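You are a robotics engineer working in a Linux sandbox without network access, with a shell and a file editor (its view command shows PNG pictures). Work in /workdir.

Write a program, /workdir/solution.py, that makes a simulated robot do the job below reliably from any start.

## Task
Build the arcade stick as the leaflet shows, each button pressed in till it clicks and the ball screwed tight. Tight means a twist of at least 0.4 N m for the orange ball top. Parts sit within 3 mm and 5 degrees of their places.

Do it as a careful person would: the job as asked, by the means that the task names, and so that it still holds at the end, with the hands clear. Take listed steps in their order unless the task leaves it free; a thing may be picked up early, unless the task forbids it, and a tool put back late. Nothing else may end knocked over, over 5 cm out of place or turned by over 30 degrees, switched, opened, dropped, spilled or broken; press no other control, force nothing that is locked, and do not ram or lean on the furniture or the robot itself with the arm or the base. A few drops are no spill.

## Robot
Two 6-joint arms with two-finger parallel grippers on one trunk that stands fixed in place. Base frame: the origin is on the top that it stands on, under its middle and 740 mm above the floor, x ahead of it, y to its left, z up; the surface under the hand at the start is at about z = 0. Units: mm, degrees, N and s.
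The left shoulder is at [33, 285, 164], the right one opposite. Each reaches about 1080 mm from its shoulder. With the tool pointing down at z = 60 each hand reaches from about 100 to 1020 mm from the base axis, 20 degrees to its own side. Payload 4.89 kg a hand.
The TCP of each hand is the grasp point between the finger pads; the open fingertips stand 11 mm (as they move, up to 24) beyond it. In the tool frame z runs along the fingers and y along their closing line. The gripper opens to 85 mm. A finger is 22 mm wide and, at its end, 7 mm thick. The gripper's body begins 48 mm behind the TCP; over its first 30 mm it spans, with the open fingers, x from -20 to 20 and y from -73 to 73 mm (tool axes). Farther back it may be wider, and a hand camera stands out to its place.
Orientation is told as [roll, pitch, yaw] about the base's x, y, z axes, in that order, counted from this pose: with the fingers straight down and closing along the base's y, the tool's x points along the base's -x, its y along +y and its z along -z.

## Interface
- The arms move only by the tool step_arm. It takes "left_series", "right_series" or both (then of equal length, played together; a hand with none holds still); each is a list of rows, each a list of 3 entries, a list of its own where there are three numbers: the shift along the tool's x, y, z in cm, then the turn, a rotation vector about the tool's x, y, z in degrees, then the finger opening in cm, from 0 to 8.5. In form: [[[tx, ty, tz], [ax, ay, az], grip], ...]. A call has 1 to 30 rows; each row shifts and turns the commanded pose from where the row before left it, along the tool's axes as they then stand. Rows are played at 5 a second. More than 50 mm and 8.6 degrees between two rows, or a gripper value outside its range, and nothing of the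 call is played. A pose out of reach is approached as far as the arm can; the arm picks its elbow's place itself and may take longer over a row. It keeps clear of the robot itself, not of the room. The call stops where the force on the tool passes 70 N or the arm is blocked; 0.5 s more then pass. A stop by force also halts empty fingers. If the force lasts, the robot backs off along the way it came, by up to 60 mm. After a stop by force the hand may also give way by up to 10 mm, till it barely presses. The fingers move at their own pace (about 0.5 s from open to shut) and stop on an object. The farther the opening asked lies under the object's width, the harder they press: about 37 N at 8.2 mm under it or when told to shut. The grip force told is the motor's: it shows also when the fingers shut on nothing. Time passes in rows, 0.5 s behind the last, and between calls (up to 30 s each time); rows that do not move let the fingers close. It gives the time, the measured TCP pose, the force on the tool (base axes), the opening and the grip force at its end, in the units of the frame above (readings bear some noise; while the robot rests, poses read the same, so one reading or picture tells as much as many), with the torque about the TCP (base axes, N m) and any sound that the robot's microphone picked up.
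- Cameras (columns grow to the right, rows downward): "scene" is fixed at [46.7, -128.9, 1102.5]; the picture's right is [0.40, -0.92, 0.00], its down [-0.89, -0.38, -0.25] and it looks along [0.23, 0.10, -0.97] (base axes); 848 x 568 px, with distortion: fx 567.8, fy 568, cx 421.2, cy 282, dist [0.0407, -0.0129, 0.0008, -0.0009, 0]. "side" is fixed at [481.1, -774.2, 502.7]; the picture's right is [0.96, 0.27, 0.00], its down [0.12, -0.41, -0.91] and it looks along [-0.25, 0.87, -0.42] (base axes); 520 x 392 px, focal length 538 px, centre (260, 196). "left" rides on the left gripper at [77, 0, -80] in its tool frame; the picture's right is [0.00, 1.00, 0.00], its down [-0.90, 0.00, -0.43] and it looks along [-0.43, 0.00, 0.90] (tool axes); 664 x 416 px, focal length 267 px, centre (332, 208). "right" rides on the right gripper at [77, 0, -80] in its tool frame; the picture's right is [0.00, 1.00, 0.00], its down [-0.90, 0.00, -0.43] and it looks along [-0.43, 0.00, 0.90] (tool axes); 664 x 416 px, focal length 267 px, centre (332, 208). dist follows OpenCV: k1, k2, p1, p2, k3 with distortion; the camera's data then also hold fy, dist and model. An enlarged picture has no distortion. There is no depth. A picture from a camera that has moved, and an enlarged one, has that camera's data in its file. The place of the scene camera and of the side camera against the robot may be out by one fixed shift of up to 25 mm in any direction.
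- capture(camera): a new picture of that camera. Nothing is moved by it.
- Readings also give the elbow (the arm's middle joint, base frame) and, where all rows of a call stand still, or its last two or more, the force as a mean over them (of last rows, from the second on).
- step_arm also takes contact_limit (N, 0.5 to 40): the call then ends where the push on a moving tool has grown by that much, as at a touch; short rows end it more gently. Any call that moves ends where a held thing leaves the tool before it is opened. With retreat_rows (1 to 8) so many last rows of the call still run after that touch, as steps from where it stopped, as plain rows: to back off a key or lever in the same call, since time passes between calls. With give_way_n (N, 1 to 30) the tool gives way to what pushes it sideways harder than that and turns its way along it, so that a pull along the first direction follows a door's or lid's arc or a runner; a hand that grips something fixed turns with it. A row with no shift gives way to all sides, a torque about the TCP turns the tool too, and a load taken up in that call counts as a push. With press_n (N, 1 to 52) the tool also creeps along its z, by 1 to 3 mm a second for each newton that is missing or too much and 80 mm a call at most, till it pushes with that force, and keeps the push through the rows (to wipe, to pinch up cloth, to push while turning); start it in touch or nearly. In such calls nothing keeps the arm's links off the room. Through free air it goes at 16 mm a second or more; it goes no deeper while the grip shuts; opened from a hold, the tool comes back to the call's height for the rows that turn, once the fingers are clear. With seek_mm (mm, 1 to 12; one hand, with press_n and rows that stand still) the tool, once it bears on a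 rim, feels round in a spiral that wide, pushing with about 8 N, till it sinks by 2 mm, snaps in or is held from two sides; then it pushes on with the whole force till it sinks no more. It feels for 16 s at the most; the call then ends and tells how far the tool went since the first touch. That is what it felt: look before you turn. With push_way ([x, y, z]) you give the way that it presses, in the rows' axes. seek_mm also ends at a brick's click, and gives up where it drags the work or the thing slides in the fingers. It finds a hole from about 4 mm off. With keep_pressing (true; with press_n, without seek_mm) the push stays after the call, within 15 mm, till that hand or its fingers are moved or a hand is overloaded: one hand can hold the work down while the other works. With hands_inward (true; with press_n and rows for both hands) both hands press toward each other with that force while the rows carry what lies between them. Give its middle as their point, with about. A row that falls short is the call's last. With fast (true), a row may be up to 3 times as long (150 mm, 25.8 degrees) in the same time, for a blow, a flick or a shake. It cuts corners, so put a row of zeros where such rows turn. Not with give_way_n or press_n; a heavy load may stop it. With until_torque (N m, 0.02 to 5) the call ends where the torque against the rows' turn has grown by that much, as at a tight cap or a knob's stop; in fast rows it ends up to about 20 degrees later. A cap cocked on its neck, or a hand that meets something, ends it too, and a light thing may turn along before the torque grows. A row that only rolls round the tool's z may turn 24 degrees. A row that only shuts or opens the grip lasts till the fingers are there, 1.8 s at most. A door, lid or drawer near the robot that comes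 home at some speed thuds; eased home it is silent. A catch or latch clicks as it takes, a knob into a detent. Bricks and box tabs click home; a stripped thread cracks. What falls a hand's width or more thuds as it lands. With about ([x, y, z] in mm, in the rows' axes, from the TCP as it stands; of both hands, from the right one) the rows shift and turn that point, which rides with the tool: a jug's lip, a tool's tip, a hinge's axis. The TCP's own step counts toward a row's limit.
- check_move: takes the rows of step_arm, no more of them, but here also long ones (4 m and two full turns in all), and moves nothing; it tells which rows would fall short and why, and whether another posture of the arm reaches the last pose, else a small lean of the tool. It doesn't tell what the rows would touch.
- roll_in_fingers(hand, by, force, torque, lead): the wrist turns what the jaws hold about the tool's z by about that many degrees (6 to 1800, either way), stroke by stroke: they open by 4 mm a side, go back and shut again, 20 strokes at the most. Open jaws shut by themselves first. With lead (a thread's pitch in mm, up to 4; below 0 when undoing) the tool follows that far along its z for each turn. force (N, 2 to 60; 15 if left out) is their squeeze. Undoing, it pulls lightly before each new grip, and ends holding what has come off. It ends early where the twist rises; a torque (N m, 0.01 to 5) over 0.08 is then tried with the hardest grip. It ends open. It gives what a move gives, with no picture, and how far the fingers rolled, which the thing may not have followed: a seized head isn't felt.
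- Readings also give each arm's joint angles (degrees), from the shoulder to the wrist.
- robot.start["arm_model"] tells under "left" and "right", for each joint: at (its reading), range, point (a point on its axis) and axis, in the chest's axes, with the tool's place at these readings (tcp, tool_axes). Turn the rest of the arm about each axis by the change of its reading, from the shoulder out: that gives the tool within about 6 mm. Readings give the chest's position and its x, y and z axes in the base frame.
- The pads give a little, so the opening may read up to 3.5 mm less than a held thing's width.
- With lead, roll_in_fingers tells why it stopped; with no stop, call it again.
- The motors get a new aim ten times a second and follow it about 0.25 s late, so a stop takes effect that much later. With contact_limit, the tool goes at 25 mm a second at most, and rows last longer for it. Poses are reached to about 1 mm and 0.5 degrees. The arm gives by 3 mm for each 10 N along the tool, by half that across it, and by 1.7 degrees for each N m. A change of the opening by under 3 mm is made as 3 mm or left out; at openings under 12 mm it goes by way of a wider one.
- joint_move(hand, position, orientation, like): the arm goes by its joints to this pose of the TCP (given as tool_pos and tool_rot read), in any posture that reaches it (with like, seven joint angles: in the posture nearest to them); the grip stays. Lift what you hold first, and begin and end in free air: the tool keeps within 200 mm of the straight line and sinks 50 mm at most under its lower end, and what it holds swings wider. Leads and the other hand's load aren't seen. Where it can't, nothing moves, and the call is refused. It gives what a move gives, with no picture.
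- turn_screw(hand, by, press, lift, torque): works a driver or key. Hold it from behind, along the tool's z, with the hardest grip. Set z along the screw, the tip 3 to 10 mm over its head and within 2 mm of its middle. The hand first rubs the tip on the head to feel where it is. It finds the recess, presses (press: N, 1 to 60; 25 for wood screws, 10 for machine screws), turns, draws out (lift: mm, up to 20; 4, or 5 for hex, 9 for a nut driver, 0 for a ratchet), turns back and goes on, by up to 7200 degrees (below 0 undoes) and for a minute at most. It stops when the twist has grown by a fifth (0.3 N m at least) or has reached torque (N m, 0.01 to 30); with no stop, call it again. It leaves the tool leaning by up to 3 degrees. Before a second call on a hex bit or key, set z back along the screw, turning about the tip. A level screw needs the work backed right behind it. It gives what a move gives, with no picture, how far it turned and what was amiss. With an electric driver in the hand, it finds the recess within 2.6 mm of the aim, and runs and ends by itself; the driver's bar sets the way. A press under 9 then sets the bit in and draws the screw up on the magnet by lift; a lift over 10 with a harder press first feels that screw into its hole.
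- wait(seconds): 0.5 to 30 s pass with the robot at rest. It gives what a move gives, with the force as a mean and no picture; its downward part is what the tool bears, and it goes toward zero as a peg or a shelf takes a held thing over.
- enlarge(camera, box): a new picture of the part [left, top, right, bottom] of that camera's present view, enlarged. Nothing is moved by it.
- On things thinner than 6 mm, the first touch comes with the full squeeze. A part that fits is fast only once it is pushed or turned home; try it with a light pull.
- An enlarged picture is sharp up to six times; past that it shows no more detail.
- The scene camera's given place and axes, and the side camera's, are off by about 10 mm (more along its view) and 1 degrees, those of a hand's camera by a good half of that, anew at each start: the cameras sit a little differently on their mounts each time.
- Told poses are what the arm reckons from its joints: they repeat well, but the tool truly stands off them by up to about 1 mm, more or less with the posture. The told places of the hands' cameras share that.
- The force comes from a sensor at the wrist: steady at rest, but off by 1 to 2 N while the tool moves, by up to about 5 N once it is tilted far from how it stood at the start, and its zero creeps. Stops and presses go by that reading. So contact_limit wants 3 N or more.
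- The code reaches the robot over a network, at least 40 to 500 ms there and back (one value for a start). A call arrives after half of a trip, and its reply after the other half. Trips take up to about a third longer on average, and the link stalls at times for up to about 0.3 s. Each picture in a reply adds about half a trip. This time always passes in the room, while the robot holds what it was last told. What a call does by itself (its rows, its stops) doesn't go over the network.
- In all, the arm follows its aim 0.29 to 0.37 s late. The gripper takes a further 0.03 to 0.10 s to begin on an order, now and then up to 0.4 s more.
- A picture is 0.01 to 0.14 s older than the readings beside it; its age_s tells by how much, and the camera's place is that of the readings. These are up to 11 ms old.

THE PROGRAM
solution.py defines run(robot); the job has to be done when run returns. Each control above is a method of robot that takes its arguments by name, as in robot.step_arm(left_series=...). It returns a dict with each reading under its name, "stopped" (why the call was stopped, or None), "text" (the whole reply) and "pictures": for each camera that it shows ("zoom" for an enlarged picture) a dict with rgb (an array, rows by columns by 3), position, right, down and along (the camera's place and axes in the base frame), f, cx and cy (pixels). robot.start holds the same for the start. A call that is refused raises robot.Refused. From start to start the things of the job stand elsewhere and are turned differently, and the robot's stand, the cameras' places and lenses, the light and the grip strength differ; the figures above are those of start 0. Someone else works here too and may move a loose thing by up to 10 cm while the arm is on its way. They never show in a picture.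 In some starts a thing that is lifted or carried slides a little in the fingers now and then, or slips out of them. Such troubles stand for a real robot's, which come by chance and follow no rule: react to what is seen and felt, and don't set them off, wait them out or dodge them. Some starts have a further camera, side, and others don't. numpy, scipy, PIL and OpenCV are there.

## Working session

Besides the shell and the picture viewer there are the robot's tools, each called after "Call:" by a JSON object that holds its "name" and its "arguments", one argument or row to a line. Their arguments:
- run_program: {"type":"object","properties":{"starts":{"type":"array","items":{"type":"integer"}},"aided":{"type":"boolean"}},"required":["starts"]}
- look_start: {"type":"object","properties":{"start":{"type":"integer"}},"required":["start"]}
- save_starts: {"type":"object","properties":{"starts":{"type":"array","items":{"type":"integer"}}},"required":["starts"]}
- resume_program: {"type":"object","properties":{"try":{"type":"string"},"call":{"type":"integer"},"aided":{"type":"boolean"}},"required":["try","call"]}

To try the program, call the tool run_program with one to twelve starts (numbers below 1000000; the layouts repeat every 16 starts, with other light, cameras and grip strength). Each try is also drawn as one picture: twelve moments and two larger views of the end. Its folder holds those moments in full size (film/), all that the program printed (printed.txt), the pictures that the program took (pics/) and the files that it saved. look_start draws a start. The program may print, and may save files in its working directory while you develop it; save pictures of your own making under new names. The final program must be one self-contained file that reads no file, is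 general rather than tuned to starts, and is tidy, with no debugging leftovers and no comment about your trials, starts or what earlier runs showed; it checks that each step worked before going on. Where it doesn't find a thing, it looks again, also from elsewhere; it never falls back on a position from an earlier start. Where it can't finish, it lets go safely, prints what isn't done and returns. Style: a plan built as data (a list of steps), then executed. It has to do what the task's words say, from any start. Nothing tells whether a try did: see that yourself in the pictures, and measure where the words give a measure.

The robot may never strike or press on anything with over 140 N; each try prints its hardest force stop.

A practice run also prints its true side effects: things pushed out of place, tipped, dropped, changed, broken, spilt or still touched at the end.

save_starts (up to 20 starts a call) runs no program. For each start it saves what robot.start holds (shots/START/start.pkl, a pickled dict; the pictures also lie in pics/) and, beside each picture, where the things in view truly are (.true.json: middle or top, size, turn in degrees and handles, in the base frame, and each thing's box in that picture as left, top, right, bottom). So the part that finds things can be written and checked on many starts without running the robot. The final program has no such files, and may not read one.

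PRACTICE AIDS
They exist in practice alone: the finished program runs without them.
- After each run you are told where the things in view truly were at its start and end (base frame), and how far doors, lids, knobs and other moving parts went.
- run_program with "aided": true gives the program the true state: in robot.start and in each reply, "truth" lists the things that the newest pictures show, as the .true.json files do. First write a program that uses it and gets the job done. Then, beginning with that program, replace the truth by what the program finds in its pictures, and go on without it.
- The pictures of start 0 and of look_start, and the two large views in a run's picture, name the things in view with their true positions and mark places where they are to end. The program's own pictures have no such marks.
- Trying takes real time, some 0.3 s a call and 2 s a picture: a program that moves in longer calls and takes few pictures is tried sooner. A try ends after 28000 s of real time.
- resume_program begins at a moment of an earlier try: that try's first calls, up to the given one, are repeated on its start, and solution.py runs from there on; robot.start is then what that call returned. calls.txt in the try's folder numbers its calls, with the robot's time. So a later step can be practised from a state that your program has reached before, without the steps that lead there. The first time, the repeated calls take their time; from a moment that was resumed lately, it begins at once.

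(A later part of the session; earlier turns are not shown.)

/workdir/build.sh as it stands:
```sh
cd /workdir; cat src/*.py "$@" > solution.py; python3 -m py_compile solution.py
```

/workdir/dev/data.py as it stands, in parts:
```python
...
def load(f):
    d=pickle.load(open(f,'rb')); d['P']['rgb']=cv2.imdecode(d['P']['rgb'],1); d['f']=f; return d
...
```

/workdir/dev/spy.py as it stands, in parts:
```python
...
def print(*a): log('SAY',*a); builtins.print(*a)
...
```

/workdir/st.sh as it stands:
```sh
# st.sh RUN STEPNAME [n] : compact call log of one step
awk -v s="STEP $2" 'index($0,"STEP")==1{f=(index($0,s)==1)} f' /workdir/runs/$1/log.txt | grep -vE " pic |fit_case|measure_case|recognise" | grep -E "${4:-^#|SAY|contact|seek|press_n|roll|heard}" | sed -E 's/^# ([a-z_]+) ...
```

Call:
{"name": "run_program", "arguments": {
  "starts": [200,201,202,203,204,205,206,207,208,209,210,211],
  "aided": false
}}

```text
start 200: the program ran to its end; ended at 699 s after 497 calls; force stops 0; side effects: none; picture: runs/043_start200/film.png
truly, at the start (base frame, mm): lever sleeve middle [425.0, 146.0, 15.0], turned -99.0 degrees; dust washer middle [378.0, 259.0, 23.0], turned -85.0 degrees; small white button middle [470.0, 117.0, 15.0], turned 162.0 degrees; orange ball top middle [438.0, 63.0, 17.0], turned -170.0 degrees; red arcade button middle [122.0, -190.0, 15.0], turned -37.0 degrees; red arcade button middle [135.0, 13.0, 15.0], turned -45.0 degrees; yellow arcade button middle [263.0, -211.0, 15.0], turned -89.0 degrees; yellow arcade button middle [446.0, -7.0, 15.0], turned -76.0 degrees; blue arcade button middle [96.0, -64.0, 15.0], turned -114.0 degrees; blue arcade button middle [215.0, -290.0, 15.0], turned -21.0 degrees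; arcade stick leaflet middle [606.0, -51.0, 133.0], turned -89.0 degrees; brass nut middle [375.0, -390.0, 6.0], turned -90.0 degrees; brass nut middle [375.0, -445.0, 6.0], turned -90.0 degrees; key switch middle [292.0, -365.0, 13.0], turned -90.0 degrees; peg board middle [378.0, 259.0, 13.0], turned -85.0 degrees; key switch middle [292.0, -405.0, 13.0], turned -90.0 degrees
truly, at the end (base frame, mm): lever sleeve middle [294.0, 67.0, 67.0], turned -90.0 degrees; dust washer middle [294.0, 67.0, 53.0], turned -83.0 degrees; small white button middle [351.0, 21.0, 45.0], turned 165.0 degrees; orange ball top middle [295.0, 67.0, 98.0], turned -169.0 degrees; red arcade button middle [259.0, -27.0, 45.0], turned -32.0 degrees; red arcade button middle [302.0, -27.0, 45.0], turned 102.0 degrees; yellow arcade button middle [267.0, -68.0, 45.0], turned -123.0 degrees; yellow arcade button middle [310.0, -68.0, 45.0], turned -46.0 degrees; blue arcade button middle [311.0, -109.0, 45.0], turned 154.0 degrees; blue arcade button middle [268.0, -109.0, 45.0], turned -21.0 degrees; arcade stick case middle [299.0, -15.0, 46.0], turned -90.0 degrees; peg board middle [378.0, 259.0, 13.0], turned -85.0 degrees; arcade stick leaflet middle [606.0, -51.0, 133.0], turned -89.0 degrees
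The arcade stick is built.

start 201: the program ran to its end; ended at 878 s after 587 calls; force stops 0; side effects: none; picture: runs/043_start201/film.png
truly, at the start (base frame, mm): lever sleeve middle [176.0, 192.0, 15.0], turned 138.0 degrees; dust washer middle [302.0, 264.0, 23.0], turned -62.0 degrees; small white button middle [375.0, 158.0, 15.0], turned 76.0 degrees; orange ball top middle [448.0, 238.0, 17.0], turned -108.0 degrees; red arcade button middle [165.0, -176.0, 15.0], turned 117.0 degrees; red arcade button middle [440.0, 103.0, 15.0], turned 174.0 degrees; yellow arcade button middle [251.0, -219.0, 15.0], turned -34.0 degrees; yellow arcade button middle [98.0, -250.0, 15.0], turned -153.0 degrees; blue arcade button middle [332.0, -208.0, 15.0], turned 54.0 degrees; blue arcade button middle [90.0, -29.0, 15.0], turned 103.0 degrees; arcade stick leaflet middle [576.0, -8.0, 133.0], turned -90.0 degrees; brass nut middle [375.0, -390.0, 6.0], turned -90.0 degrees; brass nut middle [375.0, -445.0, 6.0], turned -90.0 degrees; key switch middle [292.0, -365.0, 13.0], turned -90.0 degrees; key switch middle [292.0, -405.0, 13.0], turned -90.0 degrees; key switch middle [292.0, -445.0, 13.0], turned -90.0 degrees
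truly, at the end (base frame, mm): lever sleeve middle [295.0, 67.0, 67.0], turned 120.0 degrees; dust washer middle [295.0, 67.0, 53.0], turned -89.0 degrees; small white button middle [351.0, 22.0, 45.0], turned 3.0 degrees; orange ball top middle [295.0, 68.0, 98.0], turned 152.0 degrees; red arcade button middle [259.0, -26.0, 45.0], turned 121.0 degrees; red arcade button middle [302.0, -26.0, 45.0], turned 160.0 degrees; yellow arcade button middle [310.0, -67.0, 45.0], turned -33.0 degrees; yellow arcade button middle [267.0, -67.0, 45.0], turned -140.0 degrees; blue arcade button middle [311.0, -108.0, 45.0], turned 101.0 degrees; blue arcade button middle [268.0, -108.0, 45.0], turned 101.0 degrees; arcade stick case middle [299.0, -14.0, 46.0], turned -90.0 degrees; peg board middle [302.0, 264.0, 13.0], turned -62.0 degrees; arcade stick leaflet middle [576.0, -8.0, 133.0], turned -90.0 degrees
blue button: the blue button is no longer where it was
The arcade stick is built.

start 202: the program ran to its end; ended at 998 s after 590 calls; force stops 0; side effects: none; picture: runs/043_start202/film.png
truly, at the start (base frame, mm): lever sleeve middle [151.0, 94.0, 15.0], turned -21.0 degrees; dust washer middle [310.0, 235.0, 23.0], turned -90.0 degrees; small white button middle [308.0, 335.0, 15.0], turned 104.0 degrees; orange ball top middle [200.0, 162.0, 17.0], turned 26.0 degrees; red arcade button middle [293.0, -285.0, 15.0], turned -132.0 degrees; red arcade button middle [159.0, -15.0, 15.0], turned -64.0 degrees; yellow arcade button middle [98.0, -238.0, 15.0], turned -65.0 degrees; yellow arcade button middle [544.0, -227.0, 15.0], turned 84.0 degrees; blue arcade button middle [281.0, -200.0, 15.0], turned 103.0 degrees; blue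 arcade button middle [362.0, -262.0, 15.0], turned -41.0 degrees; arcade stick leaflet middle [522.0, 43.0, 133.0], turned -89.0 degrees; keypad leaflet middle [604.0, -610.0, 133.0], turned -90.0 degrees; brass nut middle [375.0, -390.0, 6.0], turned -90.0 degrees; brass nut middle [375.0, -445.0, 6.0], turned -90.0 degrees; switch plate middle [413.0, -610.0, 17.0], turned -90.0 degrees; key switch middle [292.0, -405.0, 13.0], turned -90.0 degrees
truly, at the end (base frame, mm): lever sleeve middle [295.0, 67.0, 67.0], turned -31.0 degrees; dust washer middle [295.0, 67.0, 53.0], turned -90.0 degrees; small white button middle [351.0, 21.0, 45.0], turned 102.0 degrees; orange ball top middle [295.0, 67.0, 98.0], turned 10.0 degrees; red arcade button middle [259.0, -27.0, 45.0], turned -129.0 degrees; red arcade button middle [302.0, -27.0, 45.0], turned -107.0 degrees; yellow arcade button middle [311.0, -68.0, 45.0], turned -62.0 degrees; yellow arcade button middle [268.0, -68.0, 45.0], turned 78.0 degrees; blue arcade button middle [311.0, -109.0, 45.0], turned 179.0 degrees; blue arcade button middle [268.0, -109.0, 45.0], turned -38.0 degrees; arcade stick case middle [299.0, -15.0, 46.0], turned -90.0 degrees; arcade stick leaflet middle [522.0, 43.0, 133.0], turned -89.0 degrees; peg board middle [310.0, 235.0, 13.0], turned -90.0 degrees
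sleeve: the sleeve did not go in
The arcade stick is built.

start 203: the program ran to its end; ended at 772 s after 488 calls; force stops 0; side effects: none; picture: runs/043_start203/film.png
truly, at the start (base frame, mm): lever sleeve middle [202.0, 166.0, 15.0], turned 47.0 degrees; dust washer middle [391.0, 266.0, 23.0], turned -104.0 degrees; small white button middle [277.0, 167.0, 15.0], turned 94.0 degrees; orange ball top middle [462.0, 165.0, 17.0], turned 106.0 degrees; red arcade button middle [279.0, -231.0, 15.0], turned -104.0 degrees; red arcade button middle [155.0, -138.0, 15.0], turned -170.0 degrees; yellow arcade button middle [352.0, -219.0, 15.0], turned -128.0 degrees; yellow arcade button middle [189.0, -224.0, 15.0], turned -29.0 degrees; blue arcade button middle [427.0, -192.0, 15.0], turned 19.0 degrees; blue arcade button middle [403.0, -317.0, 15.0], turned -163.0 degrees; arcade stick leaflet middle [602.0, 16.0, 133.0], turned -92.0 degrees; keypad leaflet middle [604.0, -610.0, 133.0], turned -90.0 degrees; brass nut middle [375.0, -390.0, 6.0], turned -90.0 degrees; peg board middle [391.0, 266.0, 13.0], turned -104.0 degrees; arcade stick case middle [300.0, -15.0, 46.0], turned -90.0 degrees; key switch middle [292.0, -365.0, 13.0], turned -90.0 degrees
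truly, at the end (base frame, mm): lever sleeve middle [294.0, 67.0, 67.0], turned 60.0 degrees; dust washer middle [294.0, 67.0, 53.0], turned -65.0 degrees; small white button middle [351.0, 22.0, 45.0], turned 169.0 degrees; orange ball top middle [294.0, 67.0, 98.0], turned 101.0 degrees; red arcade button middle [259.0, -27.0, 45.0], turned -100.0 degrees; red arcade button middle [302.0, -27.0, 45.0], turned -167.0 degrees; yellow arcade button middle [310.0, -68.0, 45.0], turned -123.0 degrees; yellow arcade button middle [267.0, -68.0, 45.0], turned -33.0 degrees; blue arcade button middle [311.0, -109.0, 45.0], turned 18.0 degrees; blue arcade button middle [268.0, -109.0, 45.0], turned -145.0 degrees; arcade stick case middle [299.0, -15.0, 46.0], turned -89.0 degrees; peg board middle [391.0, 266.0, 13.0], turned -104.0 degrees; arcade stick leaflet middle [602.0, 16.0, 133.0], turned -92.0 degrees
The arcade stick is built.

start 204: the program ran to its end; ended at 917 s after 540 calls; force stops 0; side effects: none; picture: runs/043_start204/film.png
truly, at the start (base frame, mm): lever sleeve middle [429.0, 183.0, 15.0], turned 86.0 degrees; dust washer middle [325.0, 316.0, 23.0], turned -94.0 degrees; small white button middle [161.0, 260.0, 15.0], turned 24.0 degrees; orange ball top middle [295.0, 437.0, 17.0], turned 65.0 degrees; red arcade button middle [7.0, -103.0, 15.0], turned -6.0 degrees; red arcade button middle [297.0, -193.0, 15.0], turned 77.0 degrees; yellow arcade button middle [248.0, -111.0, 15.0], turned 143.0 degrees; yellow arcade button middle [445.0, -15.0, 15.0], turned -22.0 degrees; blue arcade button middle [116.0, -184.0, 15.0], turned -154.0 degrees; blue arcade button middle [427.0, 123.0, 15.0], turned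 27.0 degrees; arcade stick leaflet middle [595.0, 5.0, 133.0], turned -88.0 degrees; brass nut middle [375.0, -290.0, 6.0], turned -90.0 degrees; keypad leaflet middle [604.0, -510.0, 133.0], turned -90.0 degrees; key switch middle [292.0, -265.0, 13.0], turned -90.0 degrees; key switch middle [292.0, -305.0, 13.0], turned -90.0 degrees; switch holder middle [270.0, -305.0, 6.0], turned -90.0 degrees
truly, at the end (base frame, mm): lever sleeve middle [288.0, 171.0, 67.0], turned 89.0 degrees; dust washer middle [288.0, 171.0, 53.0], turned -43.0 degrees; small white button middle [346.0, 128.0, 45.0], turned 26.0 degrees; orange ball top middle [288.0, 172.0, 98.0], turned 26.0 degrees; red arcade button middle [256.0, 77.0, 45.0], turned -53.0 degrees; red arcade button middle [299.0, 78.0, 45.0], turned 82.0 degrees; yellow arcade button middle [308.0, 38.0, 45.0], turned 115.0 degrees; yellow arcade button middle [265.0, 36.0, 45.0], turned -19.0 degrees; blue arcade button middle [267.0, -5.0, 45.0], turned -150.0 degrees; blue arcade button middle [310.0, -3.0, 45.0], turned 32.0 degrees; arcade stick case middle [295.0, 90.0, 46.0], turned -88.0 degrees; peg board middle [325.0, 316.0, 13.0], turned -94.0 degrees; arcade stick leaflet middle [595.0, 5.0, 133.0], turned -88.0 degrees
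The arcade stick is built.

start 205: the program ran to its end; ended at 850 s after 553 calls; force stops 0; side effects: none; picture: runs/043_start205/film.png
truly, at the start (base frame, mm): lever sleeve middle [129.0, 170.0, 15.0], turned -96.0 degrees; dust washer middle [249.0, 250.0, 23.0], turned -110.0 degrees; small white button middle [414.0, 192.0, 15.0], turned 25.0 degrees; orange ball top middle [372.0, 259.0, 17.0], turned 18.0 degrees; red arcade button middle [402.0, -183.0, 15.0], turned -39.0 degrees; red arcade button middle [422.0, 39.0, 15.0], turned -175.0 degrees; yellow arcade button middle [232.0, -168.0, 15.0], turned 20.0 degrees; yellow arcade button middle [93.0, -155.0, 15.0], turned 167.0 degrees; blue arcade button middle [418.0, -40.0, 15.0], turned 18.0 degrees; blue arcade button middle [88.0, -19.0, 15.0], turned -15.0 degrees; arcade stick leaflet middle [570.0, 17.0, 133.0], turned -90.0 degrees; keypad leaflet middle [554.0, -560.0, 133.0], turned -90.0 degrees; brass nut middle [325.0, -340.0, 6.0], turned -90.0 degrees; brass nut middle [325.0, -395.0, 6.0], turned -90.0 degrees; key switch middle [242.0, -315.0, 13.0], turned -90.0 degrees; key switch middle [242.0, -355.0, 13.0], turned -90.0 degrees
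truly, at the end (base frame, mm): lever sleeve middle [244.0, 117.0, 67.0], turned -92.0 degrees; dust washer middle [244.0, 117.0, 53.0], turned -95.0 degrees; small white button middle [301.0, 71.0, 45.0], turned 26.0 degrees; orange ball top middle [244.0, 117.0, 98.0], turned -29.0 degrees; red arcade button middle [209.0, 23.0, 45.0], turned -33.0 degrees; red arcade button middle [252.0, 23.0, 45.0], turned -173.0 degrees; yellow arcade button middle [217.0, -18.0, 45.0], turned 12.0 degrees; yellow arcade button middle [260.0, -18.0, 45.0], turned 170.0 degrees; blue arcade button middle [218.0, -59.0, 45.0], turned 12.0 degrees; blue arcade button middle [261.0, -59.0, 45.0], turned -16.0 degrees; arcade stick case middle [249.0, 35.0, 46.0], turned -90.0 degrees; peg board middle [249.0, 250.0, 13.0], turned -110.0 degrees; arcade stick leaflet middle [570.0, 17.0, 133.0], turned -90.0 degrees
yellow button: the yellow button is no longer where it was
The arcade stick is built.

start 206: the program ran to its end; ended at 862 s after 564 calls; force stops 0; side effects: none; picture: runs/043_start206/film.png
truly, at the start (base frame, mm): lever sleeve middle [443.0, 57.0, 15.0], turned -101.0 degrees; dust washer middle [293.0, 283.0, 23.0], turned -102.0 degrees; small white button middle [104.0, 77.0, 15.0], turned 116.0 degrees; orange ball top middle [254.0, 171.0, 17.0], turned -58.0 degrees; red arcade button middle [270.0, -213.0, 15.0], turned 21.0 degrees; red arcade button middle [460.0, 2.0, 15.0], turned 62.0 degrees; yellow arcade button middle [77.0, -266.0, 15.0], turned 143.0 degrees; yellow arcade button middle [439.0, -85.0, 15.0], turned -96.0 degrees; blue arcade button middle [333.0, -258.0, 15.0], turned -7.0 degrees; blue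 arcade button middle [259.0, -287.0, 15.0], turned 123.0 degrees; arcade stick leaflet middle [611.0, -41.0, 133.0], turned -93.0 degrees; keypad leaflet middle [604.0, -610.0, 133.0], turned -90.0 degrees; brass nut middle [375.0, -445.0, 6.0], turned -90.0 degrees; switch plate middle [413.0, -610.0, 17.0], turned -90.0 degrees; circuit board middle [337.0, -610.0, 24.0], turned -90.0 degrees; brass nut middle [375.0, -390.0, 6.0], turned -90.0 degrees
truly, at the end (base frame, mm): lever sleeve middle [292.0, 67.0, 67.0], turned -123.0 degrees; dust washer middle [293.0, 67.0, 53.0], turned -85.0 degrees; small white button middle [349.0, 22.0, 45.0], turned 120.0 degrees; orange ball top middle [293.0, 67.0, 98.0], turned -57.0 degrees; red arcade button middle [301.0, -27.0, 45.0], turned 21.0 degrees; red arcade button middle [258.0, -28.0, 45.0], turned 57.0 degrees; yellow arcade button middle [267.0, -69.0, 45.0], turned 152.0 degrees; yellow arcade button middle [310.0, -68.0, 45.0], turned -101.0 degrees; blue arcade button middle [311.0, -109.0, 45.0], turned -11.0 degrees; blue arcade button middle [268.0, -110.0, 45.0], turned 125.0 degrees; arcade stick case middle [298.0, -15.0, 46.0], turned -89.0 degrees; peg board middle [293.0, 283.0, 13.0], turned -102.0 degrees; arcade stick leaflet middle [611.0, -41.0, 133.0], turned -93.0 degrees
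yellow button: the yellow button is no longer where it was
The arcade stick is built.

start 207: the program ran to its end; ended at 813 s after 582 calls; force stops 0; side effects: none; picture: runs/043_start207/film.png
truly, at the start (base frame, mm): lever sleeve middle [98.0, 201.0, 15.0], turned -46.0 degrees; dust washer middle [309.0, 279.0, 23.0], turned -85.0 degrees; small white button middle [463.0, 148.0, 15.0], turned 81.0 degrees; orange ball top middle [160.0, 333.0, 17.0], turned -12.0 degrees; red arcade button middle [444.0, -41.0, 15.0], turned -89.0 degrees; red arcade button middle [294.0, -197.0, 15.0], turned 103.0 degrees; yellow arcade button middle [160.0, -87.0, 15.0], turned -133.0 degrees; yellow arcade button middle [364.0, -172.0, 15.0], turned 17.0 degrees; blue arcade button middle [78.0, 70.0, 15.0], turned 113.0 degrees; blue arcade button middle [149.0, -27.0, 15.0], turned 180.0 degrees; arcade stick leaflet middle [593.0, 97.0, 133.0], turned -89.0 degrees; arcade stick case middle [300.0, 35.0, 46.0], turned -90.0 degrees; peg board middle [309.0, 279.0, 13.0], turned -85.0 degrees; brass nut middle [375.0, -340.0, 6.0], turned -90.0 degrees
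truly, at the end (base frame, mm): lever sleeve middle [295.0, 117.0, 67.0], turned -60.0 degrees; dust washer middle [295.0, 116.0, 53.0], turned -83.0 degrees; small white button middle [352.0, 71.0, 45.0], turned 78.0 degrees; orange ball top middle [296.0, 117.0, 98.0], turned -56.0 degrees; red arcade button middle [303.0, 23.0, 45.0], turned -88.0 degrees; red arcade button middle [260.0, 23.0, 45.0], turned 102.0 degrees; yellow arcade button middle [311.0, -18.0, 45.0], turned -131.0 degrees; yellow arcade button middle [268.0, -18.0, 45.0], turned 12.0 degrees; blue arcade button middle [268.0, -59.0, 45.0], turned 124.0 degrees; blue arcade button middle [311.0, -59.0, 45.0], turned 135.0 degrees; arcade stick case middle [300.0, 35.0, 46.0], turned -90.0 degrees; peg board middle [309.0, 279.0, 13.0], turned -85.0 degrees; arcade stick leaflet middle [593.0, 97.0, 133.0], turned -89.0 degrees
The arcade stick is built.

start 208: the program ran to its end; ended at 730 s after 528 calls; force stops 0; side effects: none; picture: runs/043_start208/film.png
truly, at the start (base frame, mm): lever sleeve middle [427.0, 174.0, 15.0], turned 111.0 degrees; dust washer middle [297.0, 354.0, 23.0], turned -88.0 degrees; small white button middle [97.0, 116.0, 15.0], turned -126.0 degrees; orange ball top middle [233.0, 444.0, 17.0], turned -169.0 degrees; red arcade button middle [258.0, -115.0, 15.0], turned -64.0 degrees; red arcade button middle [267.0, -196.0, 15.0], turned -107.0 degrees; yellow arcade button middle [381.0, -230.0, 15.0], turned 19.0 degrees; yellow arcade button middle [197.0, -86.0, 15.0], turned 170.0 degrees; blue arcade button middle [425.0, -115.0, 15.0], turned -49.0 degrees; blue arcade button middle [86.0, -138.0, 15.0], turned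 -104.0 degrees; arcade stick leaflet middle [592.0, 25.0, 133.0], turned -84.0 degrees; keypad leaflet middle [604.0, -510.0, 133.0], turned -90.0 degrees; brass nut middle [375.0, -290.0, 6.0], turned -90.0 degrees; brass nut middle [375.0, -345.0, 6.0], turned -90.0 degrees; arcade stick case middle [300.0, 85.0, 46.0], turned -90.0 degrees; key switch middle [292.0, -265.0, 13.0], turned -90.0 degrees
truly, at the end (base frame, mm): lever sleeve middle [293.0, 168.0, 67.0], turned 121.0 degrees; dust washer middle [294.0, 168.0, 53.0], turned -86.0 degrees; small white button middle [350.0, 123.0, 45.0], turned -122.0 degrees; orange ball top middle [294.0, 168.0, 98.0], turned 145.0 degrees; red arcade button middle [302.0, 75.0, 45.0], turned -62.0 degrees; red arcade button middle [259.0, 74.0, 45.0], turned -101.0 degrees; yellow arcade button middle [267.0, 33.0, 45.0], turned 18.0 degrees; yellow arcade button middle [310.0, 34.0, 45.0], turned 141.0 degrees; blue arcade button middle [311.0, -7.0, 45.0], turned -51.0 degrees; blue arcade button middle [268.0, -8.0, 45.0], turned -100.0 degrees; arcade stick case middle [299.0, 86.0, 46.0], turned -89.0 degrees; peg board middle [297.0, 354.0, 13.0], turned -88.0 degrees; arcade stick leaflet middle [592.0, 25.0, 133.0], turned -84.0 degrees
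The arcade stick is built.

start 209: the program ran to its end; ended at 759 s after 496 calls; force stops 0; side effects: none; picture: runs/043_start209/film.png
truly, at the start (base frame, mm): lever sleeve middle [178.0, -98.0, 15.0], turned -130.0 degrees; dust washer middle [321.0, 263.0, 23.0], turned -83.0 degrees; small white button middle [363.0, 175.0, 15.0], turned 71.0 degrees; orange ball top middle [438.0, 77.0, 17.0], turned -98.0 degrees; red arcade button middle [157.0, 67.0, 15.0], turned -2.0 degrees; red arcade button middle [203.0, -190.0, 15.0], turned -99.0 degrees; yellow arcade button middle [391.0, -250.0, 15.0], turned -174.0 degrees; yellow arcade button middle [178.0, -342.0, 15.0], turned -36.0 degrees; blue arcade button middle [61.0, -171.0, 15.0], turned -75.0 degrees; blue arcade button middle [273.0, -212.0, 15.0], turned 29.0 degrees; keypad leaflet middle [604.0, -610.0, 133.0], turned -90.0 degrees; arcade stick leaflet middle [591.0, -57.0, 133.0], turned -87.0 degrees; peg board middle [321.0, 263.0, 13.0], turned -83.0 degrees; brass nut middle [375.0, -390.0, 6.0], turned -90.0 degrees; brass nut middle [375.0, -445.0, 6.0], turned -90.0 degrees; arcade stick case middle [300.0, -15.0, 46.0], turned -90.0 degrees
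truly, at the end (base frame, mm): lever sleeve middle [295.0, 68.0, 67.0], turned -120.0 degrees; dust washer middle [295.0, 67.0, 53.0], turned -80.0 degrees; small white button middle [351.0, 22.0, 45.0], turned 28.0 degrees; orange ball top middle [295.0, 67.0, 98.0], turned -150.0 degrees; red arcade button middle [259.0, -27.0, 45.0], turned 12.0 degrees; red arcade button middle [302.0, -27.0, 45.0], turned -145.0 degrees; yellow arcade button middle [311.0, -68.0, 45.0], turned -171.0 degrees; yellow arcade button middle [268.0, -68.0, 45.0], turned 79.0 degrees; blue arcade button middle [268.0, -109.0, 45.0], turned -78.0 degrees; blue arcade button middle [311.0, -109.0, 45.0], turned 56.0 degrees; arcade stick case middle [299.0, -15.0, 46.0], turned -90.0 degrees; peg board middle [321.0, 263.0, 13.0], turned -83.0 degrees; arcade stick leaflet middle [591.0, -57.0, 133.0], turned -87.0 degrees
The arcade stick is built.

start 210: the program ran to its end; ended at 663 s after 488 calls; force stops 0; side effects: none; picture: runs/043_start210/film.png
truly, at the start (base frame, mm): lever sleeve middle [429.0, 69.0, 15.0], turned -94.0 degrees; dust washer middle [304.0, 214.0, 23.0], turned -90.0 degrees; small white button middle [167.0, 201.0, 15.0], turned 2.0 degrees; orange ball top middle [373.0, 285.0, 17.0], turned 143.0 degrees; red arcade button middle [323.0, -272.0, 15.0], turned 40.0 degrees; red arcade button middle [398.0, -248.0, 15.0], turned -109.0 degrees; yellow arcade button middle [146.0, -158.0, 15.0], turned -79.0 degrees; yellow arcade button middle [425.0, 2.0, 15.0], turned -112.0 degrees; blue arcade button middle [101.0, -35.0, 15.0], turned 179.0 degrees; blue arcade button middle [141.0, 47.0, 15.0], turned -142.0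 degrees; arcade stick leaflet middle [583.0, 111.0, 133.0], turned -93.0 degrees; brass nut middle [375.0, -390.0, 6.0], turned -90.0 degrees; brass nut middle [375.0, -445.0, 6.0], turned -90.0 degrees; keypad leaflet middle [604.0, -610.0, 133.0], turned -90.0 degrees; key switch middle [292.0, -365.0, 13.0], turned -90.0 degrees; key switch middle [292.0, -405.0, 13.0], turned -90.0 degrees
truly, at the end (base frame, mm): lever sleeve middle [295.0, 67.0, 67.0], turned -93.0 degrees; dust washer middle [295.0, 67.0, 53.0], turned -132.0 degrees; small white button middle [351.0, 21.0, 45.0], turned 4.0 degrees; orange ball top middle [295.0, 67.0, 98.0], turned 175.0 degrees; red arcade button middle [259.0, -27.0, 45.0], turned 40.0 degrees; red arcade button middle [302.0, -27.0, 45.0], turned -106.0 degrees; yellow arcade button middle [311.0, -68.0, 45.0], turned -78.0 degrees; yellow arcade button middle [268.0, -68.0, 45.0], turned -123.0 degrees; blue arcade button middle [268.0, -109.0, 45.0], turned 46.0 degrees; blue arcade button middle [311.0, -109.0, 45.0], turned -111.0 degrees; arcade stick case middle [299.0, -15.0, 46.0], turned -90.0 degrees; peg board middle [304.0, 214.0, 13.0], turned -90.0 degrees; arcade stick leaflet middle [583.0, 111.0, 133.0], turned -93.0 degrees
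The arcade stick is built.

start 211: the program ran to its end; ended at 743 s after 502 calls; force stops 0; side effects: none; picture: runs/043_start211/film.png
truly, at the start (base frame, mm): lever sleeve middle [441.0, 184.0, 15.0], turned -16.0 degrees; dust washer middle [253.0, 250.0, 23.0], turned -89.0 degrees; small white button middle [332.0, 343.0, 15.0], turned -100.0 degrees; orange ball top middle [433.0, 52.0, 17.0], turned -131.0 degrees; red arcade button middle [164.0, 34.0, 15.0], turned -3.0 degrees; red arcade button middle [420.0, -22.0, 15.0], turned -85.0 degrees; yellow arcade button middle [418.0, -180.0, 15.0], turned 74.0 degrees; yellow arcade button middle [338.0, -290.0, 15.0], turned -94.0 degrees; blue arcade button middle [150.0, -261.0, 15.0], turned 42.0 degrees; blue arcade button middle [166.0, -81.0, 15.0], turned -35.0 degrees; arcade stick leaflet middle [579.0, 44.0, 133.0], turned -91.0 degrees; arcade stick case middle [300.0, -15.0, 46.0], turned -90.0 degrees; brass nut middle [375.0, -390.0, 6.0], turned -90.0 degrees; peg board middle [253.0, 250.0, 13.0], turned -89.0 degrees; key switch middle [292.0, -365.0, 13.0], turned -90.0 degrees
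truly, at the end (base frame, mm): lever sleeve middle [294.0, 66.0, 67.0], turned -31.0 degrees; dust washer middle [294.0, 66.0, 53.0], turned -88.0 degrees; small white button middle [350.0, 22.0, 45.0], turned -101.0 degrees; orange ball top middle [294.0, 67.0, 98.0], turned -174.0 degrees; red arcade button middle [259.0, -27.0, 45.0], turned 34.0 degrees; red arcade button middle [302.0, -27.0, 45.0], turned -81.0 degrees; yellow arcade button middle [310.0, -68.0, 45.0], turned 80.0 degrees; yellow arcade button middle [267.0, -68.0, 45.0], turned -96.0 degrees; blue arcade button middle [268.0, -109.0, 45.0], turned 42.0 degrees; blue arcade button middle [311.0, -109.0, 45.0], turned -33.0 degrees; arcade stick case middle [299.0, -15.0, 46.0], turned -89.0 degrees; arcade stick leaflet middle [579.0, 44.0, 133.0], turned -91.0 degrees; peg board middle [253.0, 250.0, 13.0], turned -89.0 degrees
The arcade stick is built.
```

View /workdir/runs/043_start202/film.png

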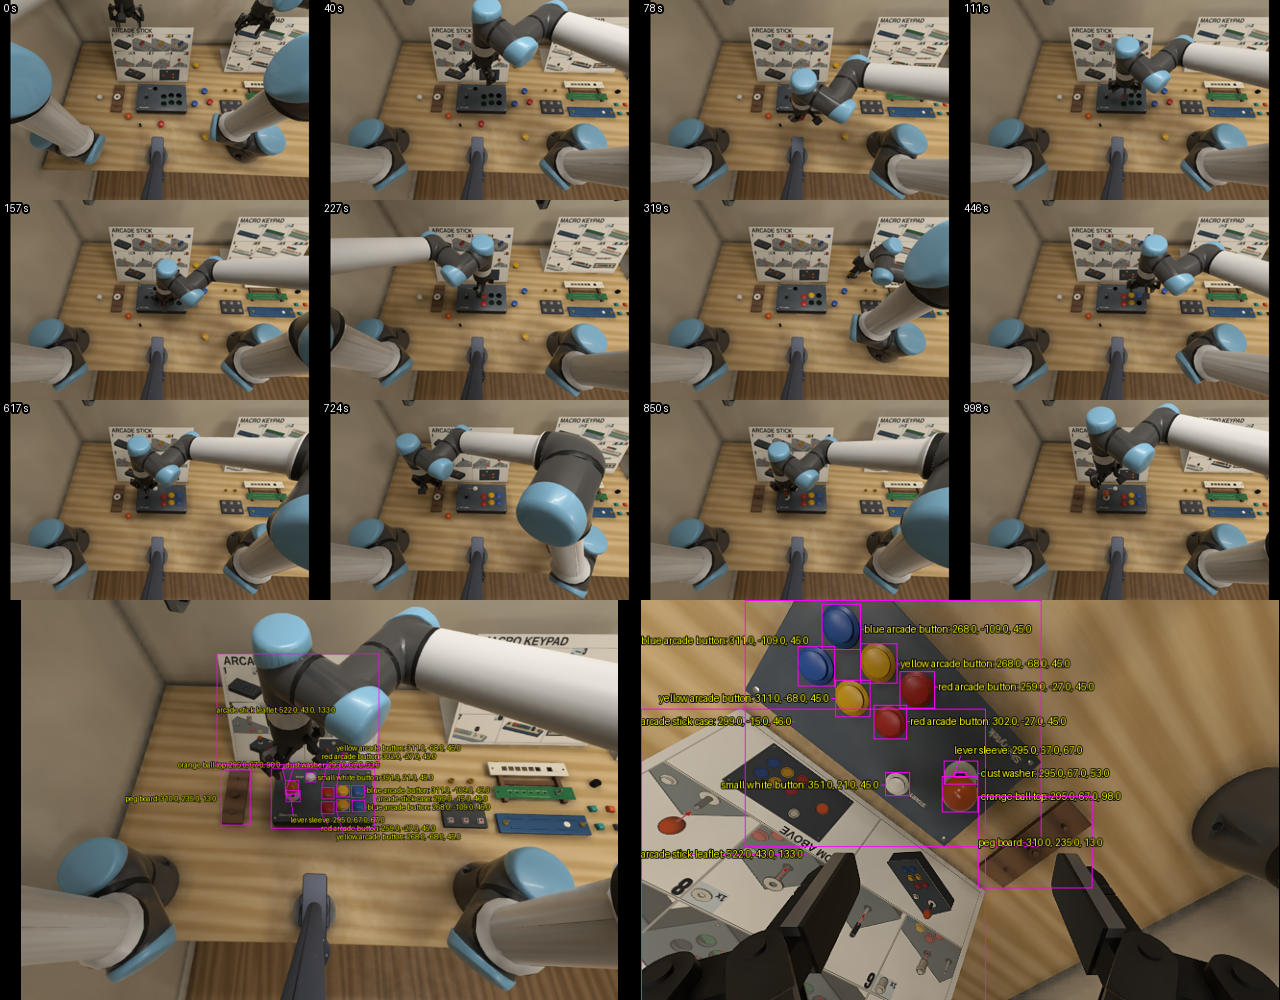

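```bash
cd /workdir; ls runs/043_start202; head -5 runs/043_start202/calls.txt | cut -c1-300; grep -i roll runs/043_start202/calls.txt | cut -c1-400; for d in runs/043_*; do echo "$d snap $(grep -ci 'snap\|click' $d/calls.txt) thud $(grep -ci thud $d/calls.txt) crack $(grep -ci crack $d/calls.txt) left $(grep -ci 'left the tool' $d/calls.txt)"; done
```

```text
calls.txt
film
film.png
pics
printed.txt
solution.py
1 1.2 s step_arm
2 2.6 s step_arm
3 3.1 s check_move
4 8.0 s step_arm
5 9.2 s step_arm
576 915.9 s roll_in_fingers
577 964.2 s roll_in_fingers
578 970.9 s roll_in_fingers
579 985.8 s roll_in_fingers
runs/043_start200 snap 0 thud 0 crack 0 left 0
runs/043_start201 snap 0 thud 0 crack 0 left 0
runs/043_start202 snap 0 thud 0 crack 0 left 0
runs/043_start203 snap 0 thud 0 crack 0 left 0
runs/043_start204 snap 0 thud 0 crack 0 left 0
runs/043_start205 snap 0 thud 0 crack 0 left 0
runs/043_start206 snap 0 thud 0 crack 0 left 0
runs/043_start207 snap 0 thud 0 crack 0 left 0
runs/043_start208 snap 0 thud 0 crack 0 left 0
runs/043_start209 snap 0 thud 0 crack 0 left 0
runs/043_start210 snap 0 thud 0 crack 0 left 0
runs/043_start211 snap 0 thud 0 crack 0 left 0
```

```bash
cd /workdir && ./build.sh dev/spy.py && ls runs/043_start202/pics | wc -l && awk '$2>560 && $2<760' runs/043_start202/calls.txt | awk '{printf "%s:%s:%s ",$1,$2,substr($4,1,4)}' | cut -c1-2500
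```

```text
384
382:560.3:step 383:561.7:step 384:563.1:step 385:565.5:step 386:566.7:step 387:568.1:step 388:568.6:chec 389:570.1:step 390:571.9:step 391:572.3:capt 392:572.8:enla 393:573.3:chec 394:576.7:step 395:577.0:capt 396:577.5:enla 397:578.3:chec 398:581.0:step 399:581.3:capt 400:581.9:enla 401:582.4:chec 402:585.8:step 403:586.2:capt 404:586.7:enla 405:589.1:step 406:589.5:chec 407:591.1:step 408:594.6:step 409:595.0:enla 410:596.3:step 411:598.3:step 412:599.7:step 413:601.5:step 414:601.8:chec 415:604.2:step 416:604.6:enla 417:605.2:capt 418:606.9:step 419:607.3:enla 420:607.9:capt 421:608.4:enla 422:610.0:step 423:611.5:step 424:615.5:step 425:616.7:step 426:617.9:step 427:618.3:enla 428:618.8:capt 429:619.4:enla 430:620.9:step 431:622.4:step 432:628.0:step 433:629.2:step 434:630.4:step 435:630.8:chec 436:634.0:step 437:634.3:enla 438:639.6:step 439:641.6:step 440:643.0:step 441:644.6:step 442:646.0:step 443:647.1:step 444:647.6:chec 445:650.8:step 446:652.4:step 447:652.7:capt 448:653.2:enla 449:653.8:chec 450:657.1:step 451:657.5:capt 452:658.0:enla 453:658.8:chec 454:662.1:step 455:662.5:capt 456:663.0:enla 457:663.6:chec 458:667.0:step 459:667.3:capt 460:667.8:enla 461:670.2:step 462:670.7:chec 463:675.8:step 464:679.3:step 465:679.8:enla 466:681.1:step 467:683.1:step 468:684.5:step 469:686.3:step 470:686.7:chec 471:689.9:step 472:690.2:enla 473:690.7:capt 474:692.6:step 475:692.9:enla 476:693.4:capt 477:694.0:enla 478:695.5:step 479:698.3:step 480:699.6:step 481:701.2:step 482:701.7:chec 483:703.2:step 484:704.8:step 485:705.2:capt 486:705.7:enla 487:706.2:chec 488:709.6:step 489:710.0:capt 490:710.5:enla 491:711.3:chec 492:713.9:step 493:714.2:capt 494:714.8:enla 495:715.3:chec 496:718.7:step 497:719.0:capt 498:719.6:enla 499:721.9:step 500:722.3:chec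 501:723.8:step 502:727.4:step 503:727.8:enla 504:729.1:step 505:731.0:step 506:732.4:step 507:734.2:step 508:734.6:chec 509:736.9:step 510:737.3:enla 511:737.8:capt 512:740.5:step 513:740.8:enla 514:741.5:capt 515:742.0:enla 516:743.6:step 517:745.0:step 518:752.0:step 519:759.0:step 
```

Call:
{"name": "run_program", "arguments": {
  "starts": [202],
  "aided": true
}}

```text
start 202: the program ran to its end; ended at 880 s after 508 calls; force stops 0; side effects: none; picture: runs/044_start202/film.png
truly, at the start (base frame, mm): lever sleeve middle [151.0, 94.0, 15.0], turned -21.0 degrees; dust washer middle [310.0, 235.0, 23.0], turned -90.0 degrees; small white button middle [308.0, 335.0, 15.0], turned 104.0 degrees; orange ball top middle [200.0, 162.0, 17.0], turned 26.0 degrees; red arcade button middle [293.0, -285.0, 15.0], turned -132.0 degrees; red arcade button middle [159.0, -15.0, 15.0], turned -64.0 degrees; yellow arcade button middle [98.0, -238.0, 15.0], turned -65.0 degrees; yellow arcade button middle [544.0, -227.0, 15.0], turned 84.0 degrees; blue arcade button middle [281.0, -200.0, 15.0], turned 103.0 degrees; blue arcade button middle [362.0, -262.0, 15.0], turned -41.0 degrees; arcade stick leaflet middle [522.0, 43.0, 133.0], turned -89.0 degrees; keypad leaflet middle [604.0, -610.0, 133.0], turned -90.0 degrees; brass nut middle [375.0, -390.0, 6.0], turned -90.0 degrees; brass nut middle [375.0, -445.0, 6.0], turned -90.0 degrees; switch plate middle [413.0, -610.0, 17.0], turned -90.0 degrees; key switch middle [292.0, -405.0, 13.0], turned -90.0 degrees
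truly, at the end (base frame, mm): lever sleeve middle [295.0, 67.0, 67.0], turned -30.0 degrees; dust washer middle [295.0, 66.0, 53.0], turned -89.0 degrees; small white button middle [352.0, 21.0, 45.0], turned 101.0 degrees; orange ball top middle [295.0, 67.0, 98.0], turned 13.0 degrees; red arcade button middle [260.0, -27.0, 45.0], turned -127.0 degrees; red arcade button middle [303.0, -27.0, 45.0], turned -106.0 degrees; yellow arcade button middle [311.0, -68.0, 45.0], turned -62.0 degrees; yellow arcade button middle [268.0, -68.0, 45.0], turned 56.0 degrees; blue arcade button middle [311.0, -109.0, 45.0], turned 178.0 degrees; blue arcade button middle [268.0, -109.0, 45.0], turned -55.0 degrees; arcade stick case middle [300.0, -15.0, 46.0], turned -90.0 degrees; arcade stick leaflet middle [523.0, 47.0, 133.0], turned -89.0 degrees; peg board middle [310.0, 235.0, 13.0], turned -90.0 degrees
The arcade stick is built.
```

```bash
cd /workdir && cp /tmp/final_a.py solution.py; L=runs/044_start202/log.txt; echo "snaps: $(grep -c 'snap' $L)  thuds: $(grep -c thud $L) leant: $(grep -c leant $L)"; grep " roll " $L | cut -c1-260; ./st.sh 044_start202 sleeve; grep -E "leant|stopped in" $L | grep -v contact_limit | cut -c1-220; grep -E "furnish|leaflet" $L | head -5 | cut -c1-250; ls runs/043_start202/pics | awk -F_ '$1>=409 && $1<=438' | tr '\n' ' '
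```

```text
snaps: 7  thuds: 0 leant: 0
  494 r roll  by=1080 force=15 torque=0.55 lead=1.0 t 793.3 [296.3, 66.9, 113.8] [-0.4, -0.3, -98.8] F [0.7, -0.1, 0.4] Tz 0.0 op 50.4 0.1 fingers rolled: 1000.0 strokes: 7
  495 r roll  by=1080 force=15 torque=0.55 lead=1.0 t 841.2 [295.0, 67.1, 112.8] [0.1, 0.4, 23.6] F [1.0, -0.1, 1.1] Tz 0.01 op 49.6 0.0 fingers rolled: 459.0 strokes: 5 stopped: the twist at the wrist rose to the torque asked for
  496 r roll  by=30 force=15 torque=0.7 lead=1.0 t 855.0 [294.7, 67.4, 112.7] [0.0, 0.5, 1.7] F [0.2, 0.1, 0.2] Tz 0.01 op 50.0 0.1 fingers rolled: 16.0 strokes: 2 stopped: the twist at the wrist rose to the torque asked for
  497 r roll  by=30 force=15 torque=0.7 lead=1.0 t 867.6 [294.7, 67.5, 112.4] [0.1, 0.5, -3.3] F [0.7, 0.3, 0.9] Tz 0.01 op 49.2 0.0 fingers rolled: 0.0 strokes: 2 stopped: the twist at the wrist rose to the torque asked for
inspect <sleeve [150.9  94.5  14.9] ax[  0   0 100] fit1.00> 
  380 r step 2 cl=8 [149.6,93.8,71.5] [-0.2,0.0,0.0] F [0.8,0.3,0.0] op 25.6 0.1
approach <right yaw0 p0 turn0> 
  383 r step 4 cl=5 [151.0,94.1,36.2] [-0.2,0.0,0.0] F [0.7,-0.2,0.0] op 25.6 0.0
pick <right yaw0 p0 turn0> <sleeve [-0.1  0.  21.4] ax[   0    0 -100] fit0.99>
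check_hold <sleeve [-0.1 -0.1 21.4] ax[   0    0 -100] fit1.00>
  390 r step 1 cl=8 [295.2,67.6,139.4] [0.0,0.0,0.6] F [0.3,0.0,0.9] op 12.4 28.5
check_hold <sleeve [-0.1 -0.1 21.4] ax[   0    0 -100] fit0.93>
fit_hole [-1.   0.1] 1.00 
measure_hole 
  395 r step 9 cl=4 [296.0,66.9,90.3] [0.1,0.1,0.6] F [-0.1,2.6,2.2] op 12.4 28.8
insert 
at_seat <sleeve [-4.2 81.8 66.8] ax[  0   0 100] fit0.73> 
build 
  105 r step 3 press_n=5 seek_mm=2.5 t 154.5 [260.3, -26.9, 75.9] [0.3, 1.0, 3.0] F [-0.4, -0.1, 0.6] Tz 0.01 op 33.2 26.4 the right tool went since the first touch: [0.3, -0.5, 0.3] stopped in row 3 (right hand): it san
  219 r step 3 press_n=5 seek_mm=2.5 t 327.2 [269.7, -67.5, 75.9] [0.0, 0.8, 1.1] F [1.6, 0.2, 0.4] Tz -0.01 op 32.8 23.1 the right tool went since the first touch: [1.9, -0.1, 0.2] stopped in row 3 (right hand): it sank
  492 r step 3 press_n=5 seek_mm=2.5 t 727.1 [295.9, 67.7, 115.2] [-0.4, 0.6, 0.7] F [0.3, -0.3, 1.1] Tz 0.02 op 34.4 20.5 the right tool went since the first touch: [-2.3, -0.1, -5.2] stopped in row 3 (right hand): it s
410_zoom.json 410_zoom.png 417_zoom.json 417_zoom.png 418_right.json 418_right.png 421_zoom.json 421_zoom.png 422_right.json 422_right.png 423_zoom.json 423_zoom.png 435_right.json 435_right.png 436_zoom.json 436_zoom.png 
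```

```bash
cd /workdir && cat > /tmp/lf.py <<'E'
import sys,pickle,glob
last=None
for f in sorted(glob.glob(sys.argv[1]+'/p*.pkl')):
    d=pickle.load(open(f,'rb'))
    for t in d['truth'] or []:
        if 'stick leaflet' in t['name']:
            c=[round(x,1) for x in t['centre']]
            if c!=last: print(f[-9:],c,'prev seen',prev if last else None); last=c
            prev=f[-9:]
E
python3 /tmp/lf.py runs/044_start202
```

```text
p0011.pkl [522.0, 43.0, 133.0] prev seen None
p0204.pkl [523.0, 47.0, 133.0] prev seen p0197.pkl
```

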